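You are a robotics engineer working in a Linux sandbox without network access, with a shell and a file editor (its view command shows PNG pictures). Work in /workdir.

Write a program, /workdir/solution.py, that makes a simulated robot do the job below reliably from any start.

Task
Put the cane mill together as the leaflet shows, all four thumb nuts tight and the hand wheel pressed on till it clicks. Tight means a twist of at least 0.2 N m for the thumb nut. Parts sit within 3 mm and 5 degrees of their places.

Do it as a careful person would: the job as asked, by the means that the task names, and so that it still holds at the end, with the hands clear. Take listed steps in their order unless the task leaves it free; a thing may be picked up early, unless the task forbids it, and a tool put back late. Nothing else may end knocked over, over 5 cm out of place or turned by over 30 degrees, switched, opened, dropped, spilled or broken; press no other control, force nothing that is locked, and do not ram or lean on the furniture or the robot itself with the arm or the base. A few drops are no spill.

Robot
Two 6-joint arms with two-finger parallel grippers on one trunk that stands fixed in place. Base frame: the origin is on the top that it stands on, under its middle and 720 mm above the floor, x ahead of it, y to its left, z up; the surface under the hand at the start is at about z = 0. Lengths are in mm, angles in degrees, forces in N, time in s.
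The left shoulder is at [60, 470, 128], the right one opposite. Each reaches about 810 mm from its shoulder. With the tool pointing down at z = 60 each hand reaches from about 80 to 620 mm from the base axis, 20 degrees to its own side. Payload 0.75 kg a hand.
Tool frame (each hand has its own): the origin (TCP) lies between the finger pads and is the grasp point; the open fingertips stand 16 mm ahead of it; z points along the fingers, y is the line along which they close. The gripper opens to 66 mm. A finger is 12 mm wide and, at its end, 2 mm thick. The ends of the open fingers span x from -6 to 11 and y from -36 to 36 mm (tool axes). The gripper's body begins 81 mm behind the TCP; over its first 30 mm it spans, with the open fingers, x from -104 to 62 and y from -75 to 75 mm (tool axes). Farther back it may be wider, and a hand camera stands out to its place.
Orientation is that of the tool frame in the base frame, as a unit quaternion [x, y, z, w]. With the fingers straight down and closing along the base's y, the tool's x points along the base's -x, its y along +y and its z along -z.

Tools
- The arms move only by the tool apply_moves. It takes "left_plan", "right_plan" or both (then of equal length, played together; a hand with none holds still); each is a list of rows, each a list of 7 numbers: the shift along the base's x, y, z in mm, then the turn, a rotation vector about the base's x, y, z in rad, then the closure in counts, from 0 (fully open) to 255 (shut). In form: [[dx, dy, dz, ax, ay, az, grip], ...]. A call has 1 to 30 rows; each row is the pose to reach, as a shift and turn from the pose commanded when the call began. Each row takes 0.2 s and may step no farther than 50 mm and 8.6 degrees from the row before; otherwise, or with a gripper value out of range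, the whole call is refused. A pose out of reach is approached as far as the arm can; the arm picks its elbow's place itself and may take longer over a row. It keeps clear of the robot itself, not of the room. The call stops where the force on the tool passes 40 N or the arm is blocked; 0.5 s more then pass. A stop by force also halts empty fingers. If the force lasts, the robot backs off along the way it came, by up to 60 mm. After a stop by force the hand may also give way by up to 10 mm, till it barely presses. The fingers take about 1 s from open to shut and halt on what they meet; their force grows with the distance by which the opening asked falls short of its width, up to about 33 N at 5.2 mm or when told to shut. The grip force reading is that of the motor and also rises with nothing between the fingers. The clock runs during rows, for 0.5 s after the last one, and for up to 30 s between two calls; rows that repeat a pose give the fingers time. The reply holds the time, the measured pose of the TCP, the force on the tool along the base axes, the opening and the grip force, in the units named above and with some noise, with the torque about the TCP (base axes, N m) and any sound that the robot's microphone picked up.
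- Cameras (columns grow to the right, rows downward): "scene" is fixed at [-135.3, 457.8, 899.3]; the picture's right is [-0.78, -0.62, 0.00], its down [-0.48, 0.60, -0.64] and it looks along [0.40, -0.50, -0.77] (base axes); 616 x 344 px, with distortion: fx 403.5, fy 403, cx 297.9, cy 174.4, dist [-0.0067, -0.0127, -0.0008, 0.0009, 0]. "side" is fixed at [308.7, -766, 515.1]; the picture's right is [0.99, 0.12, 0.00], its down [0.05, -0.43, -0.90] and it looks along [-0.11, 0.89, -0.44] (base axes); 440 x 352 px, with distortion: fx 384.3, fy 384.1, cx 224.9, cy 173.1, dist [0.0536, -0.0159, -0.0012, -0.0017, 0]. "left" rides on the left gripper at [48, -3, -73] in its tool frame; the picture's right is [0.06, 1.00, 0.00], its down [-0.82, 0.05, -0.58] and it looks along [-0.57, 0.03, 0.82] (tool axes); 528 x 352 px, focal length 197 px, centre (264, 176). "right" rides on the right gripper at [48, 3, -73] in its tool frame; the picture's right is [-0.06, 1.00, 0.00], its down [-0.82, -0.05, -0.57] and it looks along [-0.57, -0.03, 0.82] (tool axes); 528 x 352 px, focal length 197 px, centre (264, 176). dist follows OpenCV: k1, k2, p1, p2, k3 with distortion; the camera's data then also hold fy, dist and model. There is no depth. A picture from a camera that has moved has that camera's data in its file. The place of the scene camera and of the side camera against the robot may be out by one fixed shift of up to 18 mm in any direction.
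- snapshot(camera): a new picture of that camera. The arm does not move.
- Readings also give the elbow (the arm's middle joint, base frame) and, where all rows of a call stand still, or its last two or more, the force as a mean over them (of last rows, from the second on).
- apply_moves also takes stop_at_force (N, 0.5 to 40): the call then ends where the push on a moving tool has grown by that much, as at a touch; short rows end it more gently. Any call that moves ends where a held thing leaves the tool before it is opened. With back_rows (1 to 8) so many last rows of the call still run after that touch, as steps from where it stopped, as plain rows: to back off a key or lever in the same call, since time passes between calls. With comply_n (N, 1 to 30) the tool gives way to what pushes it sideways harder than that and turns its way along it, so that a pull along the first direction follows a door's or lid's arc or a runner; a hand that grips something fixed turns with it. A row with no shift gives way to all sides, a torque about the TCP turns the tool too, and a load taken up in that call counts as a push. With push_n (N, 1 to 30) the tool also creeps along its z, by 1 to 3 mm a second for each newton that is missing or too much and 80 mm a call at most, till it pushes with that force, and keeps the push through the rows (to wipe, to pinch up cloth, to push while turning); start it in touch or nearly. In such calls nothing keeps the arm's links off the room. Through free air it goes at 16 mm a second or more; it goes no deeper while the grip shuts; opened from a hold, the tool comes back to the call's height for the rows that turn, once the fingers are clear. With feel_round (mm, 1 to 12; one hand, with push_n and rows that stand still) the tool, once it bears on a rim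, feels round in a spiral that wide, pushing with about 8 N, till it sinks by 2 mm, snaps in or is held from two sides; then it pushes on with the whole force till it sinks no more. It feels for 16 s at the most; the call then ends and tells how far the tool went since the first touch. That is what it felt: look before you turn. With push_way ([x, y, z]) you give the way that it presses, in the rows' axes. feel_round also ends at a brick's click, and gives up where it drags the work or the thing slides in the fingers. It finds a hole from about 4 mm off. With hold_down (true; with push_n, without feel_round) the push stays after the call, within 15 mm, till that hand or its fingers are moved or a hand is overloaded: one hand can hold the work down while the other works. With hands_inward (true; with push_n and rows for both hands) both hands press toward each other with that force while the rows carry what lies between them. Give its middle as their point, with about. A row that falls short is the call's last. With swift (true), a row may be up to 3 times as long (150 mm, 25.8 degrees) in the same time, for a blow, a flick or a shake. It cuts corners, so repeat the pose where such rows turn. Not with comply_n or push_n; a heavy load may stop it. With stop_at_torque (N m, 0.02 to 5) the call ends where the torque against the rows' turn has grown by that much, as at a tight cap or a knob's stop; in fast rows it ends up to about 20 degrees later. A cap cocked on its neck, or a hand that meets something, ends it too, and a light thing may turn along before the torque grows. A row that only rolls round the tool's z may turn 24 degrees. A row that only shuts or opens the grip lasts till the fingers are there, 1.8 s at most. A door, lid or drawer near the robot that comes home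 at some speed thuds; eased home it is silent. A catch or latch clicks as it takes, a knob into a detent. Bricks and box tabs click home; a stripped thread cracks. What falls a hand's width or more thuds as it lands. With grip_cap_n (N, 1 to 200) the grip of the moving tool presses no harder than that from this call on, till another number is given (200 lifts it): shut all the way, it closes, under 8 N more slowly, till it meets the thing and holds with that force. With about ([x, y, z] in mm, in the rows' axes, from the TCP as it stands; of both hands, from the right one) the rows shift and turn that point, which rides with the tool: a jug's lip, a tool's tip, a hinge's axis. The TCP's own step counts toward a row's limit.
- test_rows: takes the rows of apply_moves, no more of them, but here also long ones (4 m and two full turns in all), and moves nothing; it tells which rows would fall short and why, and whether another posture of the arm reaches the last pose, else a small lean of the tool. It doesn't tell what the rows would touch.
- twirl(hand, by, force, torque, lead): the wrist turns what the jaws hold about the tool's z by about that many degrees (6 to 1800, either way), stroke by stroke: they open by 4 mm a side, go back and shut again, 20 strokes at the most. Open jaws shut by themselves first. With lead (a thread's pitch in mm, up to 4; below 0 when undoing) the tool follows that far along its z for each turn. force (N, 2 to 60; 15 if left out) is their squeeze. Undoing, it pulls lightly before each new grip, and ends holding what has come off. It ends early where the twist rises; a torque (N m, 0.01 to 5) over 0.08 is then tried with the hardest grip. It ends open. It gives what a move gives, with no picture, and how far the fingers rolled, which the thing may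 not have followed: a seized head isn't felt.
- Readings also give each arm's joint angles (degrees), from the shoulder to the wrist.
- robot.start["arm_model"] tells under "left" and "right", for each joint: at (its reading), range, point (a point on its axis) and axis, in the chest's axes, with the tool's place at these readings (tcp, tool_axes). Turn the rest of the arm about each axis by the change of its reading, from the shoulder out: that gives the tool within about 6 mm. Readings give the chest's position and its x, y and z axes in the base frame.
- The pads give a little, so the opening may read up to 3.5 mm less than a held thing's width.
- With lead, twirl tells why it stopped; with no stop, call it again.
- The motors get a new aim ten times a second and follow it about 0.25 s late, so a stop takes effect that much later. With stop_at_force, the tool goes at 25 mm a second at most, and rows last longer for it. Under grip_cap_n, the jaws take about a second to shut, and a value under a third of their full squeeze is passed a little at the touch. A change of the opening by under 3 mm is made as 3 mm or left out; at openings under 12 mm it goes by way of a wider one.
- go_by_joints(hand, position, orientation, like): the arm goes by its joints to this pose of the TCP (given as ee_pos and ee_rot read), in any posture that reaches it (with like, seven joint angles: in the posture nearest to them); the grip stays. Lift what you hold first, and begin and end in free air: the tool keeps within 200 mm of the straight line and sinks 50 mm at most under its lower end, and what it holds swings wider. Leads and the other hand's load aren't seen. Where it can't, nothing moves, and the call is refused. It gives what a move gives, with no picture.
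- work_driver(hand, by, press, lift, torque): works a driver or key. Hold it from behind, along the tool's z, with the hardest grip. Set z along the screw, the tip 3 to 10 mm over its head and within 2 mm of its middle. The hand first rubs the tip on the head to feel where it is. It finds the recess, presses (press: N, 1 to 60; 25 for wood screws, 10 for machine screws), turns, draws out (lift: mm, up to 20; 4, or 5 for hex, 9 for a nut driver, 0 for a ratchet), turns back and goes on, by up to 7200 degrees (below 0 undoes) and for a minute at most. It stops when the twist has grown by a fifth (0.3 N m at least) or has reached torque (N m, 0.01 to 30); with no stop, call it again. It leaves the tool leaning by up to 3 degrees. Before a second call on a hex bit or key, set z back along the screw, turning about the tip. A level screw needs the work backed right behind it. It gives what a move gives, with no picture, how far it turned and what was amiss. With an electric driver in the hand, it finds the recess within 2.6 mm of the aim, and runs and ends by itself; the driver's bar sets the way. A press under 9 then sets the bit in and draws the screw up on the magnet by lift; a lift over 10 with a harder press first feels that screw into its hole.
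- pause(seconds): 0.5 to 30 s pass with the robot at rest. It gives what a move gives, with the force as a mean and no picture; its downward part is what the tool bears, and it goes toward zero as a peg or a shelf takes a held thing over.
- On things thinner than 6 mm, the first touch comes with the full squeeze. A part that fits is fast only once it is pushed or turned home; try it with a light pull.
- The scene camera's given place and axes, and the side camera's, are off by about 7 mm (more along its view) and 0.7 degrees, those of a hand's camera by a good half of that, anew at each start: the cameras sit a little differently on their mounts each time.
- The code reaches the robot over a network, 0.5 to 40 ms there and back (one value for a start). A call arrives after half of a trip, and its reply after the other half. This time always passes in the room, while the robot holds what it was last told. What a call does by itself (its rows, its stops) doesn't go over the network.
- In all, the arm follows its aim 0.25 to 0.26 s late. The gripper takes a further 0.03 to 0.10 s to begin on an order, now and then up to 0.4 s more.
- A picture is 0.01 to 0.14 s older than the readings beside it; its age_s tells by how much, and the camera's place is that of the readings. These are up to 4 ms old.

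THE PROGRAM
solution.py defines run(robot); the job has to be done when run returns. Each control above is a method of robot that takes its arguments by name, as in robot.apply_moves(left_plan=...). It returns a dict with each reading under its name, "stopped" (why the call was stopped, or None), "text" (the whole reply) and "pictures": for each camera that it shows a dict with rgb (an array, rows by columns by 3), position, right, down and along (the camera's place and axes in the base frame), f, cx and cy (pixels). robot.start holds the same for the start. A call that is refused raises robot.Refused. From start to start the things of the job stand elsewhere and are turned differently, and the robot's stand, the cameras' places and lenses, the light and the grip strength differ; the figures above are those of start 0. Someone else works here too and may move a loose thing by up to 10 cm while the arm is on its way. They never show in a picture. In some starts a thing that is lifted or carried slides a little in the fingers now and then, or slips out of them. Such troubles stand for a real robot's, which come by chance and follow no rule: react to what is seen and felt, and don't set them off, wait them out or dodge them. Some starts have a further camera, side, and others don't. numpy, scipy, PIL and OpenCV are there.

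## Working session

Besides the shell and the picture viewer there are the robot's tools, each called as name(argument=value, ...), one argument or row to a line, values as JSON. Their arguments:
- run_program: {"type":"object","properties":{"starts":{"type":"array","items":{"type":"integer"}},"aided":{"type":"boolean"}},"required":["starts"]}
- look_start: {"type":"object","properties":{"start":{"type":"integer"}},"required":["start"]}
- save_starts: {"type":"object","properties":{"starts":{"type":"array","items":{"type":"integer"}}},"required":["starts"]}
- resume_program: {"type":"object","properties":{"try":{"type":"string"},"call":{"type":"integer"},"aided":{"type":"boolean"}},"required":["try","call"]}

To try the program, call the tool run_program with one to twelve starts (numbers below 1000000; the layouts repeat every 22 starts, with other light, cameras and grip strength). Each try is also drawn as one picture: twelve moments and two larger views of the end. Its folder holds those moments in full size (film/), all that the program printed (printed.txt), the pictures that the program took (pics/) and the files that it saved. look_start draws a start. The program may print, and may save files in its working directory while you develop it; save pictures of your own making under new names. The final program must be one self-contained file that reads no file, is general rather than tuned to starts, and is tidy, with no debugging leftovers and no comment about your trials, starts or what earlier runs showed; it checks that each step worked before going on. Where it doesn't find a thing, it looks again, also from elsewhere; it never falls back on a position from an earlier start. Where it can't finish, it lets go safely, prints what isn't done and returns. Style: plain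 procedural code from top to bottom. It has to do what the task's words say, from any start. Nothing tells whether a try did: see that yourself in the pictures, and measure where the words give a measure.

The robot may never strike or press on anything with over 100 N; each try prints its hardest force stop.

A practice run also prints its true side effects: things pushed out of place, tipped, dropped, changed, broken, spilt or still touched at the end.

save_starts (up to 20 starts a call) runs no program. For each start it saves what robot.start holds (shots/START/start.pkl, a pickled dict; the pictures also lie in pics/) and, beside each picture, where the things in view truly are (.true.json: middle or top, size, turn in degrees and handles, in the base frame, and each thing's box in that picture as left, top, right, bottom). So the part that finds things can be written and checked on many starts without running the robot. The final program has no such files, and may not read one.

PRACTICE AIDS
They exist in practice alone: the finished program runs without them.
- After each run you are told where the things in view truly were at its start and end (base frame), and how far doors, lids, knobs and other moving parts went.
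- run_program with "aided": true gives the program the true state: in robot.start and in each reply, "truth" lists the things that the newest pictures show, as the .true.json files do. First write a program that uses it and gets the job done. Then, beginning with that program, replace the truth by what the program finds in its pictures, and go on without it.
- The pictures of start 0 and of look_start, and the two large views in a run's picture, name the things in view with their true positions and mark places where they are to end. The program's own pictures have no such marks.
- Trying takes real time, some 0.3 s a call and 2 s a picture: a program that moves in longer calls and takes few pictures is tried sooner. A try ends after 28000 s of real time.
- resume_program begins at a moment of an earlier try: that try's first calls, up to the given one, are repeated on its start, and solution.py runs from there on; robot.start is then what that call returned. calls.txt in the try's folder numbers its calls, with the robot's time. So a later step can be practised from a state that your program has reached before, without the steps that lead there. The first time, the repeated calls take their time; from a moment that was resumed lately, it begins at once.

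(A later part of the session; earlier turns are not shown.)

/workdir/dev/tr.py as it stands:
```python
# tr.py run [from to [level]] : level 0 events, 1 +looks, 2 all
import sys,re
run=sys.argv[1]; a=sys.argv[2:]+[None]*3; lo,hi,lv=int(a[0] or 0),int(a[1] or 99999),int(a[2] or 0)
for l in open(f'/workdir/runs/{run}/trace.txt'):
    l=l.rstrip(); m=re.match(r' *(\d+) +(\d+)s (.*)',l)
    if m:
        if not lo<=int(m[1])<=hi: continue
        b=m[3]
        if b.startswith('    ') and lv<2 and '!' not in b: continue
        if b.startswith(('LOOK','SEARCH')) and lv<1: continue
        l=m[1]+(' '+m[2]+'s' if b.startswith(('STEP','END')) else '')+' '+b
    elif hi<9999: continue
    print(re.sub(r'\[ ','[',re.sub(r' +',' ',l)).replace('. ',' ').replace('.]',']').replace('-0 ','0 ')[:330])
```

run_program(
  starts=[104,111,112,113,114,115,116,117,119,120],
)

```text
start 104: the program ran to its end; ended at 1514 s after 1092 calls; force stops 0; side effects: none; picture: runs/056_start104/film.png
truly, at the start (base frame, mm): cane mill frame middle [252.0, 26.0, 93.0], turned -92.0 degrees; short roller middle [103.0, 257.0, 35.0], turned -2.0 degrees; long roller middle [177.0, 254.0, 35.0], turned -2.0 degrees; juice pan middle [286.0, 186.0, 24.0], turned -92.0 degrees; nylon block middle [294.0, 315.0, 33.0], turned -92.0 degrees; brass saddle middle [277.0, -126.0, 24.0], turned -92.0 degrees; nylon block middle [293.0, 260.0, 33.0], turned -92.0 degrees; brass saddle middle [143.0, -123.0, 24.0], turned -92.0 degrees; mill cover middle [278.0, -229.0, 23.0], turned -92.0 degrees; thumb nut middle [112.0, 120.0, 20.0], turned -92.0 degrees; thumb nut middle [110.0, 60.0, 20.0], turned -92.0 degrees; thumb nut middle [109.0, 0.0, 20.0], turned -92.0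 degrees; thumb nut middle [107.0, -60.0, 20.0], turned -92.0 degrees; hand wheel middle [135.0, -227.0, 41.0], turned -92.0 degrees
truly, at the end (base frame, mm): cane mill frame middle [252.0, 27.0, 93.0], turned -92.0 degrees; short roller middle [252.0, 31.0, 86.0], turned -2.0 degrees; long roller middle [252.0, 18.0, 128.0], turned -2.0 degrees; juice pan middle [252.0, 27.0, 44.0], turned -92.0 degrees; nylon block middle [253.0, 68.0, 108.0], turned -92.0 degrees; brass saddle middle [253.0, 67.0, 141.0], turned 89.0 degrees; nylon block middle [251.0, -12.0, 108.0], turned -91.0 degrees; brass saddle middle [250.0, -14.0, 141.0], turned 88.0 degrees; mill cover middle [251.0, 26.0, 164.0], turned -91.0 degrees; thumb nut middle [226.0, 68.0, 165.0], turned -4.0 degrees; thumb nut middle [280.0, 66.0, 165.0], turned 18.0 degrees; thumb nut middle [224.0, -12.0, 165.0], turned -166.0 degrees; thumb nut middle [278.0, -14.0, 165.0], turned 139.0 degrees; hand wheel middle [251.0, -62.0, 128.0], turned -2.0 degrees; cane mill board middle [207.0, 28.0, 12.0], turned -92.0 degrees
The mill is put together.

start 111: the program ran to its end; ended at 1450 s after 1045 calls; force stops 0; side effects: none; picture: runs/056_start111/film.png
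truly, at the start (base frame, mm): cane mill frame middle [254.0, -5.0, 93.0], turned -88.0 degrees; short roller middle [92.0, 217.0, 35.0], turned 2.0 degrees; long roller middle [166.0, 218.0, 35.0], turned 2.0 degrees; juice pan middle [279.0, 156.0, 24.0], turned -88.0 degrees; nylon block middle [279.0, 286.0, 33.0], turned -88.0 degrees; brass saddle middle [289.0, -156.0, 24.0], turned -88.0 degrees; nylon block middle [281.0, 231.0, 33.0], turned -88.0 degrees; brass saddle middle [154.0, -160.0, 24.0], turned -88.0 degrees; mill cover middle [295.0, -259.0, 23.0], turned -88.0 degrees; thumb nut middle [109.0, 80.0, 20.0], turned -88.0 degrees; thumb nut middle [111.0, 20.0, 20.0], turned -88.0 degrees; thumb nut middle [113.0, -39.0, 20.0], turned -88.0 degrees; thumb nut middle [115.0, -99.0, 20.0], turned -88.0 degrees; hand wheel middle [152.0, -265.0, 41.0], turned -88.0 degrees; cane mill leaflet middle [509.0, 0.0, 333.0], turned -91.0 degrees; cane mill board middle [209.0, -6.0, 12.0], turned -88.0 degrees
truly, at the end (base frame, mm): cane mill frame middle [254.0, -5.0, 93.0], turned -88.0 degrees; short roller middle [253.0, 2.0, 86.0], turned 2.0 degrees; long roller middle [253.0, -13.0, 128.0], turned 2.0 degrees; juice pan middle [253.0, -3.0, 44.0], turned -89.0 degrees; nylon block middle [252.0, 36.0, 108.0], turned -88.0 degrees; brass saddle middle [252.0, 36.0, 141.0], turned 92.0 degrees; nylon block middle [254.0, -45.0, 108.0], turned 92.0 degrees; brass saddle middle [254.0, -45.0, 141.0], turned -88.0 degrees; mill cover middle [255.0, -6.0, 164.0], turned -88.0 degrees; thumb nut middle [225.0, 34.0, 165.0], turned 18.0 degrees; thumb nut middle [279.0, 36.0, 165.0], turned 17.0 degrees; thumb nut middle [228.0, -46.0, 165.0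], turned -134.0 degrees; thumb nut middle [282.0, -44.0, 165.0], turned 44.0 degrees; hand wheel middle [254.0, -94.0, 128.0], turned -178.0 degrees; cane mill board middle [209.0, -6.0, 12.0], turned -88.0 degrees
The mill is put together.

start 112: the program ran to its end; ended at 1457 s after 1057 calls; force stops 0; side effects: none; picture: runs/056_start112/film.png
truly, at the start (base frame, mm): cane mill frame middle [265.0, 26.0, 93.0], turned -93.0 degrees; short roller middle [121.0, 260.0, 35.0], turned -3.0 degrees; long roller middle [195.0, 256.0, 35.0], turned -3.0 degrees; juice pan middle [302.0, 185.0, 24.0], turned -93.0 degrees; nylon block middle [313.0, 314.0, 33.0], turned -93.0 degrees; brass saddle middle [287.0, -127.0, 24.0], turned -93.0 degrees; nylon block middle [311.0, 259.0, 33.0], turned -93.0 degrees; brass saddle middle [152.0, -121.0, 24.0], turned -93.0 degrees; mill cover middle [285.0, -230.0, 23.0], turned -93.0 degrees; thumb nut middle [127.0, 123.0, 20.0], turned -93.0 degrees; thumb nut middle [124.0, 63.0, 20.0], turned -93.0 degrees; thumb nut middle [121.0, 3.0, 20.0], turned -93.0 degrees; thumb nut middle [118.0, -57.0, 20.0], turned -93.0 degrees; hand wheel middle [142.0, -225.0, 41.0], turned -93.0 degrees; cane mill leaflet middle [510.0, 26.0, 333.0], turned -90.0 degrees; cane mill board middle [220.0, 28.0, 12.0], turned -93.0 degrees
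truly, at the end (base frame, mm): cane mill frame middle [265.0, 26.0, 93.0], turned -93.0 degrees; short roller middle [265.0, 32.0, 86.0], turned -3.0 degrees; long roller middle [264.0, 18.0, 128.0], turned -3.0 degrees; juice pan middle [264.0, 26.0, 44.0], turned -93.0 degrees; nylon block middle [267.0, 66.0, 108.0], turned -93.0 degrees; brass saddle middle [267.0, 67.0, 141.0], turned 87.0 degrees; nylon block middle [262.0, -13.0, 108.0], turned -93.0 degrees; brass saddle middle [262.0, -14.0, 141.0], turned 87.0 degrees; mill cover middle [263.0, 25.0, 164.0], turned -93.0 degrees; thumb nut middle [240.0, 68.0, 165.0], turned 161.0 degrees; thumb nut middle [294.0, 65.0, 165.0], turned 112.0 degrees; thumb nut middle [236.0, -12.0, 165.0], turned 6.0 degrees; thumb nut middle [290.0, -15.0, 165.0], turned -147.0 degrees; hand wheel middle [261.0, -63.0, 128.0], turned -3.0 degrees; cane mill board middle [220.0, 29.0, 12.0], turned -93.0 degrees
The mill is put together.

start 113: the program ran to its end; ended at 1513 s after 1098 calls; force stops 0; side effects: none; picture: runs/056_start113/film.png
truly, at the start (base frame, mm): cane mill frame middle [260.0, 9.0, 93.0], turned -86.0 degrees; short roller middle [91.0, 225.0, 35.0], turned 4.0 degrees; long roller middle [165.0, 228.0, 35.0], turned 4.0 degrees; juice pan middle [279.0, 170.0, 24.0], turned -86.0 degrees; nylon block middle [275.0, 300.0, 33.0], turned -86.0 degrees; brass saddle middle [300.0, -141.0, 24.0], turned -86.0 degrees; nylon block middle [279.0, 246.0, 33.0], turned -86.0 degrees; brass saddle middle [165.0, -150.0, 24.0], turned -86.0 degrees; mill cover middle [310.0, -244.0, 23.0], turned -86.0 degrees; thumb nut middle [112.0, 89.0, 20.0], turned -86.0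 degrees; thumb nut middle [116.0, 29.0, 20.0], turned -86.0 degrees; thumb nut middle [120.0, -31.0, 20.0], turned -86.0 degrees; thumb nut middle [124.0, -91.0, 20.0], turned -86.0 degrees; hand wheel middle [167.0, -255.0, 41.0], turned -86.0 degrees; cane mill leaflet middle [511.0, 37.0, 333.0], turned -90.0 degrees; cane mill board middle [215.0, 6.0, 12.0], turned -86.0 degrees
truly, at the end (base frame, mm): cane mill frame middle [260.0, 9.0, 93.0], turned -86.0 degrees; short roller middle [259.0, 15.0, 86.0], turned 4.0 degrees; long roller middle [260.0, 0.0, 128.0], turned 4.0 degrees; juice pan middle [259.0, 9.0, 44.0], turned -87.0 degrees; nylon block middle [257.0, 49.0, 108.0], turned 94.0 degrees; brass saddle middle [257.0, 49.0, 141.0], turned 93.0 degrees; nylon block middle [262.0, -30.0, 108.0], turned -86.0 degrees; brass saddle middle [262.0, -31.0, 141.0], turned -87.0 degrees; mill cover middle [260.0, 10.0, 164.0], turned -86.0 degrees; thumb nut middle [230.0, 47.0, 165.0], turned 16.0 degrees; thumb nut middle [284.0, 51.0, 165.0], turned -24.0 degrees; thumb nut middle [235.0, -33.0, 165.0], turned -151.0 degrees; thumb nut middle [289.0, -29.0, 165.0], turned -174.0 degrees; hand wheel middle [265.0, -80.0, 130.0], turned 3.0 degrees; cane mill board middle [215.0, 6.0, 12.0], turned -86.0 degrees; cane mill leaflet middle [511.0, 37.0, 333.0], turned -90.0 degrees
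The mill is put together.

start 114: the program ran to its end; ended at 1829 s after 739 calls; force stops 1, the hardest at 40 N; side effects: none; picture: runs/056_start114/film.png
truly, at the start (base frame, mm): cane mill frame middle [259.0, -30.0, 93.0], turned -89.0 degrees; short roller middle [100.0, 194.0, 35.0], turned 1.0 degrees; long roller middle [174.0, 194.0, 35.0], turned 1.0 degrees; juice pan middle [285.0, 130.0, 24.0], turned -89.0 degrees; nylon block middle [288.0, 261.0, 33.0], turned -89.0 degrees; brass saddle middle [292.0, -181.0, 24.0], turned -89.0 degrees; nylon block middle [289.0, 206.0, 33.0], turned -89.0 degrees; brass saddle middle [157.0, -184.0, 24.0], turned -89.0 degrees; mill cover middle [297.0, -284.0, 23.0], turned -89.0 degrees; thumb nut middle [115.0, 57.0, 20.0], turned -89.0 degrees; thumb nut middle [116.0, -3.0, 20.0], turned -89.0 degrees; thumb nut middle [118.0, -63.0, 20.0], turned -89.0 degrees; thumb nut middle [119.0, -123.0, 20.0], turned -89.0 degrees; hand wheel middle [154.0, -289.0, 41.0], turned -89.0 degrees; cane mill leaflet middle [496.0, 18.0, 333.0], turned -90.0 degrees; cane mill board middle [214.0, -31.0, 12.0], turned -89.0 degrees
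truly, at the end (base frame, mm): cane mill frame middle [259.0, -30.0, 93.0], turned -89.0 degrees; short roller middle [259.0, -25.0, 86.0], turned 1.0 degrees; long roller middle [260.0, -35.0, 128.0], turned 1.0 degrees; juice pan middle [259.0, -29.0, 44.0], turned -89.0 degrees; nylon block middle [259.0, 11.0, 108.0], turned -89.0 degrees; brass saddle middle [258.0, 11.0, 141.0], turned 91.0 degrees; nylon block middle [261.0, -69.0, 108.0], turned 91.0 degrees; brass saddle middle [260.0, -70.0, 141.0], turned 93.0 degrees; mill cover middle [297.0, -284.0, 23.0], turned -89.0 degrees; thumb nut middle [115.0, 57.0, 20.0], turned -89.0 degrees; thumb nut middle [116.0, -3.0, 20.0], turned -89.0 degrees; thumb nut middle [118.0, -63.0, 20.0], turned -89.0 degrees; thumb nut middle [119.0, -123.0, 20.0], turned -89.0 degrees; hand wheel middle [154.0, -289.0, 41.0], turned -89.0 degrees; cane mill board middle [214.0, -31.0, 12.0], turned -89.0 degrees
Not done: right saddle, cover, thumb nut 1, thumb nut 2, thumb nut 3, thumb nut 4, hand wheel

start 115: the program ran to its end; ended at 1593 s after 1135 calls; force stops 0; side effects: none; picture: runs/056_start115/film.png
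truly, at the start (base frame, mm): cane mill frame middle [255.0, 32.0, 93.0], turned -89.0 degrees; short roller middle [98.0, 257.0, 35.0], turned 1.0 degrees; long roller middle [172.0, 256.0, 35.0], turned 1.0 degrees; juice pan middle [283.0, 192.0, 24.0], turned -89.0 degrees; nylon block middle [286.0, 322.0, 33.0], turned -89.0 degrees; brass saddle middle [287.0, -120.0, 24.0], turned -89.0 degrees; nylon block middle [287.0, 267.0, 33.0], turned -89.0 degrees; brass saddle middle [152.0, -121.0, 24.0], turned -89.0 degrees; mill cover middle [292.0, -223.0, 23.0], turned -89.0 degrees; thumb nut middle [112.0, 120.0, 20.0], turned -89.0 degrees; thumb nut middle [113.0, 60.0, 20.0], turned -89.0 degrees; thumb nut middle [114.0, 0.0, 20.0], turned -89.0 degrees; thumb nut middle [115.0, -60.0, 20.0], turned -89.0 degrees; hand wheel middle [149.0, -226.0, 41.0], turned -89.0 degrees; cane mill leaflet middle [500.0, 12.0, 333.0], turned -88.0 degrees; cane mill board middle [210.0, 31.0, 12.0], turned -89.0 degrees
truly, at the end (base frame, mm): cane mill frame middle [255.0, 33.0, 93.0], turned -89.0 degrees; short roller middle [255.0, 38.0, 86.0], turned 1.0 degrees; long roller middle [255.0, 24.0, 128.0], turned 1.0 degrees; juice pan middle [255.0, 34.0, 44.0], turned -89.0 degrees; nylon block middle [255.0, 73.0, 108.0], turned -89.0 degrees; brass saddle middle [255.0, 72.0, 141.0], turned -90.0 degrees; nylon block middle [255.0, -7.0, 108.0], turned 90.0 degrees; brass saddle middle [255.0, -8.0, 141.0], turned 91.0 degrees; mill cover middle [254.0, 32.0, 164.0], turned -89.0 degrees; thumb nut middle [228.0, 72.0, 165.0], turned 17.0 degrees; thumb nut middle [282.0, 73.0, 165.0], turned 21.0 degrees; thumb nut middle [229.0, -8.0, 165.0],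 turned -158.0 degrees; thumb nut middle [283.0, -7.0, 165.0], turned 82.0 degrees; hand wheel middle [257.0, -56.0, 127.0], turned 1.0 degrees; cane mill board middle [210.0, 32.0, 12.0], turned -89.0 degrees
The mill is put together.

start 116: the program ran to its end; ended at 1488 s after 1066 calls; force stops 0; side effects: none; picture: runs/056_start116/film.png
truly, at the start (base frame, mm): cane mill frame middle [259.0, 11.0, 93.0], turned -89.0 degrees; short roller middle [101.0, 236.0, 35.0], turned 1.0 degrees; long roller middle [175.0, 236.0, 35.0], turned 1.0 degrees; juice pan middle [286.0, 172.0, 24.0], turned -89.0 degrees; nylon block middle [289.0, 302.0, 33.0], turned -89.0 degrees; brass saddle middle [291.0, -140.0, 24.0], turned -89.0 degrees; nylon block middle [290.0, 247.0, 33.0], turned -89.0 degrees; brass saddle middle [156.0, -142.0, 24.0], turned -89.0 degrees; mill cover middle [295.0, -243.0, 23.0], turned -89.0 degrees; thumb nut middle [115.0, 99.0, 20.0], turned -89.0 degrees; thumb nut middle [116.0, 39.0, 20.0], turned -89.0 degrees; thumb nut middle [117.0, -21.0, 20.0], turned -89.0 degrees; thumb nut middle [118.0, -81.0, 20.0], turned -89.0 degrees; hand wheel middle [152.0, -247.0, 41.0], turned -89.0 degrees; cane mill leaflet middle [501.0, 20.0, 333.0], turned -93.0 degrees; cane mill board middle [214.0, 11.0, 12.0], turned -89.0 degrees
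truly, at the end (base frame, mm): cane mill frame middle [259.0, 12.0, 93.0], turned -89.0 degrees; short roller middle [258.0, 17.0, 86.0], turned 1.0 degrees; long roller middle [258.0, 3.0, 128.0], turned 1.0 degrees; juice pan middle [258.0, 13.0, 44.0], turned -90.0 degrees; nylon block middle [257.0, 52.0, 108.0], turned 91.0 degrees; brass saddle middle [257.0, 52.0, 141.0], turned 91.0 degrees; nylon block middle [258.0, -28.0, 108.0], turned -90.0 degrees; brass saddle middle [259.0, -29.0, 141.0], turned -89.0 degrees; mill cover middle [259.0, 13.0, 164.0], turned -89.0 degrees; thumb nut middle [231.0, 51.0, 165.0], turned 31.0 degrees; thumb nut middle [285.0, 52.0, 165.0], turned 20.0 degrees; thumb nut middle [232.0, -29.0, 165.0], turned 148.0 degrees; thumb nut middle [286.0, -28.0, 165.0], turned 88.0 degrees; hand wheel middle [260.0, -77.0, 129.0], turned 1.0 degrees; cane mill board middle [214.0, 11.0, 12.0], turned -89.0 degrees
The mill is put together.

start 117: the program ran to its end; ended at 1686 s after 1169 calls; force stops 0; side effects: none; picture: runs/056_start117/film.png
truly, at the start (base frame, mm): cane mill frame middle [267.0, -31.0, 93.0], turned -90.0 degrees; short roller middle [111.0, 195.0, 35.0], turned 0.0 degrees; long roller middle [185.0, 194.0, 35.0], turned 0.0 degrees; juice pan middle [296.0, 129.0, 24.0], turned -90.0 degrees; nylon block middle [300.0, 259.0, 33.0], turned -90.0 degrees; brass saddle middle [298.0, -183.0, 24.0], turned -90.0 degrees; nylon block middle [301.0, 204.0, 33.0], turned -90.0 degrees; brass saddle middle [163.0, -184.0, 24.0], turned -90.0 degrees; mill cover middle [301.0, -286.0, 23.0], turned -90.0 degrees; thumb nut middle [124.0, 58.0, 20.0], turned -90.0 degrees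; thumb nut middle [125.0, -2.0, 20.0], turned -90.0 degrees; thumb nut middle [125.0, -62.0, 20.0], turned -90.0 degrees; thumb nut middle [125.0, -122.0, 20.0], turned -90.0 degrees; hand wheel middle [158.0, -289.0, 41.0], turned -90.0 degrees; cane mill leaflet middle [499.0, 24.0, 333.0], turned -87.0 degrees; cane mill board middle [222.0, -32.0, 12.0], turned -90.0 degrees
truly, at the end (base frame, mm): cane mill frame middle [267.0, -32.0, 93.0], turned -90.0 degrees; short roller middle [267.0, -26.0, 86.0], turned 0.0 degrees; long roller middle [266.0, -40.0, 128.0], turned 0.0 degrees; juice pan middle [266.0, -31.0, 44.0], turned -90.0 degrees; nylon block middle [266.0, 9.0, 108.0], turned -90.0 degrees; brass saddle middle [266.0, 8.0, 141.0], turned -91.0 degrees; nylon block middle [267.0, -72.0, 108.0], turned 90.0 degrees; brass saddle middle [266.0, -72.0, 141.0], turned 90.0 degrees; mill cover middle [266.0, -33.0, 164.0], turned 90.0 degrees; thumb nut middle [239.0, 8.0, 165.0], turned -5.0 degrees; thumb nut middle [293.0, 8.0, 165.0], turned 111.0 degrees; thumb nut middle [240.0, -72.0, 165.0], turned -76.0 degrees; thumb nut middle [294.0, -72.0, 165.0], turned -39.0 degrees; hand wheel middle [265.0, -121.0, 127.0], turned -180.0 degrees; cane mill board middle [222.0, -32.0, 12.0], turned -90.0 degrees
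The mill is put together.

start 119: the program ran to its end; ended at 1683 s after 1178 calls; force stops 0; side effects: none; picture: runs/056_start119/film.png
truly, at the start (base frame, mm): cane mill frame middle [262.0, -13.0, 93.0], turned -86.0 degrees; short roller middle [93.0, 203.0, 35.0], turned 4.0 degrees; long roller middle [167.0, 206.0, 35.0], turned 4.0 degrees; juice pan middle [282.0, 148.0, 24.0], turned -86.0 degrees; nylon block middle [278.0, 278.0, 33.0], turned -86.0 degrees; brass saddle middle [302.0, -163.0, 24.0], turned -86.0 degrees; nylon block middle [282.0, 224.0, 33.0], turned -86.0 degrees; brass saddle middle [168.0, -172.0, 24.0], turned -86.0 degrees; mill cover middle [312.0, -266.0, 23.0], turned -86.0 degrees; thumb nut middle [115.0, 67.0, 20.0], turned -86.0 degrees; thumb nut middle [119.0, 7.0, 20.0], turned -86.0 degrees; thumb nut middle [123.0, -53.0, 20.0], turned -86.0 degrees; thumb nut middle [127.0, -113.0, 20.0], turned -86.0 degrees; hand wheel middle [170.0, -277.0, 41.0], turned -86.0 degrees; cane mill leaflet middle [492.0, 31.0, 333.0], turned -91.0 degrees; cane mill board middle [217.0, -16.0, 12.0], turned -86.0 degrees
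truly, at the end (base frame, mm): cane mill frame middle [262.0, -14.0, 93.0], turned -86.0 degrees; short roller middle [262.0, -8.0, 86.0], turned 4.0 degrees; long roller middle [263.0, -23.0, 128.0], turned 3.0 degrees; juice pan middle [261.0, -13.0, 44.0], turned -86.0 degrees; nylon block middle [260.0, 26.0, 108.0], turned -87.0 degrees; brass saddle middle [260.0, 26.0, 141.0], turned 93.0 degrees; nylon block middle [265.0, -54.0, 108.0], turned -87.0 degrees; brass saddle middle [264.0, -54.0, 141.0], turned 93.0 degrees; mill cover middle [263.0, -14.0, 164.0], turned -87.0 degrees; thumb nut middle [233.0, 25.0, 165.0], turned -43.0 degrees; thumb nut middle [287.0, 28.0, 165.0], turned -21.0 degrees; thumb nut middle [238.0, -55.0, 165.0], turned -159.0 degrees; thumb nut middle [292.0, -52.0, 165.0], turned 108.0 degrees; hand wheel middle [269.0, -103.0, 127.0], turned 3.0 degrees; cane mill board middle [217.0, -16.0, 12.0], turned -86.0 degrees
The mill is put together.

start 120: the program ran to its end; ended at 1576 s after 1146 calls; force stops 0; side effects: none; picture: runs/056_start120/film.png
truly, at the start (base frame, mm): cane mill frame middle [268.0, 28.0, 93.0], turned -88.0 degrees; short roller middle [104.0, 249.0, 35.0], turned 2.0 degrees; long roller middle [178.0, 250.0, 35.0], turned 2.0 degrees; juice pan middle [291.0, 190.0, 24.0], turned -88.0 degrees; nylon block middle [291.0, 320.0, 33.0], turned -88.0 degrees; brass saddle middle [304.0, -122.0, 24.0], turned -88.0 degrees; nylon block middle [293.0, 265.0, 33.0], turned -88.0 degrees; brass saddle middle [169.0, -128.0, 24.0], turned -88.0 degrees; mill cover middle [311.0, -225.0, 23.0], turned -88.0 degrees; thumb nut middle [122.0, 112.0, 20.0], turned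 -88.0 degrees; thumb nut middle [125.0, 52.0, 20.0], turned -88.0 degrees; thumb nut middle [127.0, -8.0, 20.0], turned -88.0 degrees; thumb nut middle [130.0, -67.0, 20.0], turned -88.0 degrees; hand wheel middle [168.0, -232.0, 41.0], turned -88.0 degrees; cane mill leaflet middle [510.0, 16.0, 333.0], turned -89.0 degrees; cane mill board middle [223.0, 27.0, 12.0], turned -88.0 degrees
truly, at the end (base frame, mm): cane mill frame middle [268.0, 28.0, 93.0], turned -88.0 degrees; short roller middle [267.0, 33.0, 86.0], turned 2.0 degrees; long roller middle [268.0, 20.0, 128.0], turned 2.0 degrees; juice pan middle [267.0, 29.0, 44.0], turned -88.0 degrees; nylon block middle [266.0, 69.0, 108.0], turned -88.0 degrees; brass saddle middle [266.0, 69.0, 141.0], turned 93.0 degrees; nylon block middle [269.0, -11.0, 108.0], turned -88.0 degrees; brass saddle middle [268.0, -12.0, 141.0], turned 92.0 degrees; mill cover middle [267.0, 27.0, 164.0], turned -88.0 degrees; thumb nut middle [239.0, 67.0, 165.0], turned 12.0 degrees; thumb nut middle [293.0, 69.0, 165.0], turned 76.0 degrees; thumb nut middle [242.0, -13.0, 165.0], turned -153.0 degrees; thumb nut middle [296.0, -10.0, 165.0], turned 109.0 degrees; hand wheel middle [269.0, -60.0, 128.0], turned -178.0 degrees; cane mill board middle [223.0, 27.0, 12.0], turned -88.0 degrees
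The mill is put together.
```

```bash
cd /workdir; cp -r src /tmp/src_v8; python3 dev/rep.py 056 | cut -c1-220; ls
```

```text
056_start104 1092 calls 1763s twist |20 37|32|4 37|34|41|30|52|40 wheel [ -0.4 -58.5 115.9]
    224 PLAN_SHIFTING 113.0s right cost 11.1 grip 0.1 skew 0,0 z[ 0.2 8. -56.7] goal [ 233. -134.3 11.9]; 367 the cover doesn't go on; 1052 wheel: snap; 1092 PRINT The mill is put together.
056_start111 1045 calls 1635s twist |29|43|39|24|39|38|42|45 wheel [ -1.1 -59.6 117.7]
    115 PLAN_SHIFTING 30.1s left cost 6.0 grip 0.0 skew 0,0 z[ -0. -0. -57.3] goal [218.3 171.3 12. ]; 1006 wheel: snap; 1045 PRINT The mill is put together.
056_start112 1057 calls 1685s twist |34|31|20 36|17 39|34|38|22|41 wheel [ -0.7 -61.1 116.5]
    218 PLAN_SHIFTING 94.8s right cost 10.4 grip 0.1 skew 0,0 z[ 0.4 8. -56.7] goal [ 215.8 -132.7 11.9]; 1017 wheel: snap; 1057 PRINT The mill is put together.
056_start113 1098 calls 1848s twist |18 32|22|23|17 37|34|36|42|49 wheel [ -0.5 -59.4 117.7]
    153 a pose is out of reach; 251 PLAN_SHIFTING 239.4s right cost 9.5 grip 0.1 skew 0,0 z[ -0.6 8. -56.7] goal [ 230.9 -152.6 12. ]; 1059 wheel: snap; 1098 PRINT The mill is put together.
056_start114 739 calls 2381s twist  wheel 
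    126 PLAN_SHIFTING 27.6s left cost 3.9 grip 0.1 skew 0,0 z[ 0.2 -8. -56.7] goal [217.4 129. 11.9]; 200 the block slipped out of the fingers; 216 FIND_AGAIN 179.7s block [283.5 261.2 12. ] [ 33.5 290.1 -0.3] t[0.1 0. ]
056_start115 1135 calls 1833s twist |32|24|37|19 33|32|37|22|42 wheel [ -0.5 -58.8 116.9]
    241 PLAN_SHIFTING 153.7s right cost 9.9 grip 0.1 skew 0,0 z[ 5.7 -5.5 -56.7] goal [ 260.2 -127. 11.9]; 1049 wheel: snap; 1087 the wheel doesn't sit right; 1135 PRINT The mill is put together.
056_start116 1066 calls 1779s twist |18 33|28|41|45|53|49|38|34 wheel [ -0.9 -59.2 116.6]
    218 PLAN_SHIFTING 113.0s right cost 10.9 grip 0.1 skew 0,0 z[ -0.2 8. -56.7] goal [ 225.4 -148.9 12.1]; 1026 wheel: snap; 1066 PRINT The mill is put together.
056_start117 1169 calls 2099s twist |28|18 32|41|22 31|32|40|50|40 wheel [ -0.8 -59.1 116.5]
    124 PLAN_SHIFTING 29.2s left cost 3.7 grip 0.0 skew 0,0 z[ -0. -0. -57.3] goal [254.1 107.3 12. ]; 231 the long roller isn't seen where it should be; 246 FIND_AGAIN 261.1s long roller [188. 199.4 36.2] [-80. 231.8 24
056_start119 1178 calls 1956s twist |22 34|33|42|49|50|36|34|47 wheel [ -0.3 -59.9 117.4]
    125 PLAN_SHIFTING 20.0s left cost 6.6 grip 0.1 skew 0,0 z[ 0.6 -8. -56.7] goal [218. 142.2 11.9]; 345 cover: thud; 345 the cover slipped out of the fingers; 360 FIND_AGAIN 44.8s cover [ 287.6 -286.5 12. ] [ 5. -272.2
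056_start120 1146 calls 1951s twist |26|24|24|40|33|35|36|48 wheel [ -0.4 -59.6 117.7]
    220 PLAN_SHIFTING 207.1s right cost 13.7 grip 2.4 skew 0,0 z[ -1. 23.3 -52.3] goal [ 244.3 -132.2 12. ]; 1057 wheel: snap; 1098 the wheel doesn't sit right; 1146 PRINT The mill is put together.
dev
pics
runs
shots
solution.py
src
start0
```

```bash
cd /workdir; python3 dev/tr.py 056_start114 0 2000 0 | cut -c1-200 | head -120
```

```text
3 TRAVEL [1] 0.8s
5 TRAVEL [1] 0.9s
8 TRAVEL [1] 1.2s
10 TRAVEL [1] 2.6s
12 TRAVEL [1] 1.2s
14 TRAVEL [1] 2.0s
16 TRAVEL [1] 1.8s
18 TRAVEL [1] 2.4s
21 TRAVEL [1] 3.2s
24 TRAVEL [2] 3.4s
26 TRAVEL [1] 1.6s
28 TRAVEL [1] 1.3s
30 TRAVEL [1] 1.1s
32 TRAVEL [1] 1.6s
34 TRAVEL [1] 1.6s
36 TRAVEL [1] 1.8s
39 TRAVEL [1] 3.4s
40 264s STEP fit juice pan
42 TRAVEL [2] 10.3s
44 TRAVEL [1] 1.9s
54 PICK_UP 24.3s None pan left cost 4.7 grip 0.1 skew 0,0 z[0.2 -4.8 -57.1] goal [257 -30 31.9] slip [-0.6 -0.2 -0.3 -0.2 0 -0.1]
55 TRAVEL [7] 4.1s
84 LET_GO 5.1s pan True [0.3 1 20.5] t[-0.1 -0.3] y0.2 frame [257 -29.3 12.2]
84 323s STEP fit short roller
86 TRAVEL [3] 1.3s
96 PICK_UP 12.1s None short roller left cost 7.5 grip 0.5 skew 0,0 z[9.1 -9.5 -55.8] goal [256.9 -29.6 87.2] slip [-0.4 0 -0.5 0 -0.2 -0.1]
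97 TRAVEL [3] 3.1s
103 l 3 [-1.4 4.5 -37 ] F [-4 13 -11] w 37.1 stop_at=16 sh[-0.8 1 187.7] ax[-0.1 57.3 0.6] ! row 1 (left hand): TOUCH
126 LET_GO 5.0s short roller True [0.1 -0.6 75.2] ax[0 57.3 0.5] frame [257 -29 12.4]
126 369s STEP fit right block
126 PLAN_SHIFTING 27.6s left cost 3.9 grip 0.1 skew 0,0 z[0.2 -8 -56.7] goal [217.4 129 11.9]
128 TRAVEL [5] 2.2s
138 PICK_UP 12.1s None block left cost 3.9 grip 0.1 skew 0,0 z[0.2 -8 -56.7] goal [217.4 129 11.9] slip [1.1 0.1 -0.2 0 -0.1 -0.3]
139 TRAVEL [1] 2.6s
150 LET_GO 3.1s block True [-36 160.4 -0.6] t[0.1 0.2] y89.7 frame [257.1 -29.2 12.3]
151 TRAVEL [1] 1.5s
154 TRAVEL [57, 57, 47] 8.5s
166 PICK_UP 19.3s None block right cost 3.3 grip 0.9 skew 0,0 z[-15.7 -0.3 -55.1] goal [258.1 -69.4 91.2] slip [-2.5 0.1 0.2 -0.1 -1 -0.3]
167 TRAVEL [9] 4.7s
185 LET_GO 5.1s block True [0.3 -40.1 75.8] t[0.5 -0.5] y0.3 frame [257.1 -29.7 11.9]
185 463s STEP fit left block
187 TRAVEL [1] 3.6s
190 TRAVEL [1] 2.9s
200 l 5 [1 -1.9 53.4] F [0 -1 2] w 0.0 bl[35.7 290.6 43.4] t[-0.2 -0.1] y0.1 ! row 5 (left hand): the held thing left the tool
200 TROUBLE the block slipped out of the fingers
205 FOUND_ON_WAY_IN 0.0s False [35.7 290.6 43.4] t[-0.2 -0.1] y0.1
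207 TRAVEL [4] 3.9s
211 TRAVEL [5] 4.5s
214 TRAVEL [3] 2.5s
216 FIND_AGAIN 179.7s block [283.5 261.2 12 ] [33.5 290.1 -0.3] t[0.1 0 ] y0.5
218 TRAVEL [4] 2.7s
228 PICK_UP 22.8s None block left cost 1.3 grip 0.0 skew 0,0 z[0.1 0 -57.3] goal [256.1 10.2 91 ] slip [-0.3 0.1 0.4 0 -0.1 -0.2]
229 TRAVEL [3] 3.7s
251 LET_GO 8.7s block True [-0.4 40.3 76.2] t[0.1 0.8] y0.1 frame [257.3 -29.4 11.9]
251 723s STEP fit long roller
253 TRAVEL [3] 3.6s
263 PICK_UP 20.5s None long roller left cost 2.8 grip 0.1 skew 0,0 z[0.3 -5 -57.1] goal [257 -29.4 128.9] slip [-0.5 0 -0.5 -0.1 -0.1 0 ]
265 TRAVEL [32] 6.6s
273 l 3 [-6.9 3.3 -16.8] F [-6 15 -11] w 37.4 stop_at=16 lo[-0.1 2.4 175.8] ax[-0.1 57.3 1.3] ! row 2 (left hand): TOUCH
274 l 2 [-3.1 -1 -16.8] F [-6 14 -10] w 37.4 stop_at=16 lo[0.2 2.5 158.2] ax[0 57.3 2.1] ! row 2 (left hand): TOUCH
275 l 1 [-3.5 -0.9 -2.1] F [-5 14 -10] w 37.4 stop_at=16 lo[0.8 1.2 142.1] ax[-0.1 57.2 2.5] ! row 1 (left hand): TOUCH
284 l 1 [-0.8 4.6 -1.2] F [-2 3 -3] w 37.1 stop_at=16 lo[0.1 1.1 119.7] ax[-0.1 57.3 0.7] ! row 1 (left hand): TOUCH
292 LET_GO 5.5s long roller True [0.2 0.3 117.2] ax[0.1 57.3 0 ] frame [256.9 -29.5 12 ]
292 799s STEP fit left saddle
293 TRAVEL [1] 2.4s
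296 TRAVEL [55] 8.3s
306 PICK_UP 27.2s None saddle right cost 5.1 grip 0.8 skew 0,0 z[0 0.1 -57.3] goal [255.9 10.3 139.1] slip [0.9 -0.1 -1.8 0 0.7 0.5]
308 TRAVEL [57, 9] 11.9s
321 r 2 [2.8 -8.6 -14.7] F [-3 -10 -7] w 15.6 stop_at=16 sa[-0.7 39.4 142.6] t[-0.4 0.2] y-0.2 ! row 2 (right hand): TOUCH
325 r 1 [-6.3 -2 5.8] F [-2 -6 -3] w 15.6 stop_at=16 sa[0.2 39.4 129.1] t[0.1 0.4] y0.0 ! row 1 (right hand): TOUCH
333 LET_GO 7.0s saddle True [-0.3 40.4 119.3] t[-0.4 1 ] y-0.1 frame [256.9 -29.3 11.7]
333 871s STEP fit right saddle
336 TRAVEL [5] 5.0s
346 PICK_UP 18.4s None saddle right cost 3.5 grip 0.8 skew 0,0 z[0 0 -57.3] goal [258 -69.3 138.7] slip [-0.4 0 -1.4 0 0.3 -0.1]
348 TRAVEL [7] 6.8s
365 LET_GO 7.2s saddle True [-0.3 -39.6 122.3] t[-1.5 0.8] y0.0 frame [256.9 -30.1 11.5]
365 TROUBLE the saddle doesn't sit right
368 TRAVEL [1] 0.9s
372 TRAVEL [1] 0.6s
400 r 1 [-0.2 2.6 6 ] F [1 2 -1] w 25.0 sa[-2.1 -44 113.5] t[1.3 1.4] y0.2 ! row 1 (right hand): the force on the tool passed its limit at 40 N
400 TROUBLE stopped in row 1 (right hand): the force on the tool passed its limit at 40 N (the readings are from after the stop)
406 TRAVEL [1] 0.8s
407 TROUBLE the saddle isn't seen where it should be
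409 TRAVEL [1] 0.5s
410 TROUBLE the saddle isn't seen where it should be
414 TRAVEL [1] 0.5s
415 TROUBLE the saddle has slid too far in the fingers
419 TRAVEL [57, 57, 51] 18.6s
433 LET_GO 4.0s saddle False [-70.9 -154.3 40.4] t[-57.3 0.2] y2.8 frame [257 -30 11.4]
433 TROUBLE the saddle isn't where it was put down
435 FOUND_ON_WAY_IN 0.0s False [-70.9 -154.3 40.4] t[-57.3 0.2] y2.8
437 TRAVEL [1] 4.9s
440 TRAVEL [1] 2.3s
443 TRAVEL [1] 2.6s
447 TRAVEL [56, 1] 13.0s
449 TRAVEL [1] 1.5s
451 TRAVEL [1] 1.3s
453 TRAVEL [1] 1.2s
455 TRAVEL [1] 1.9s
457 TRAVEL [1] 1.5s
459 TRAVEL [1] 1.7s
462 TRAVEL [1] 4.0s
465 TRAVEL [2] 3.7s
467 TRAVEL [1] 1.6s
469 TRAVEL [1] 1.4s
471 TRAVEL [1] 1.1s
473 TRAVEL [1] 1.5s
475 TRAVEL [1] 2.0s
477 TRAVEL [1] 2.5s
480 TRAVEL [1] 3.6s
483 TRAVEL [1] 10.3s
486 TRAVEL [1] 2.7s
489 TRAVEL [1] 2.4s
493 TRAVEL [4] 10.8s
497 TRAVEL [9] 4.0s
501 TRAVEL [11] 4.8s
504 TRAVEL [1] 9.6s
506 TRAVEL [1] 1.1s
508 TRAVEL [1] 1.7s
510 TRAVEL [1] 0.9s
```

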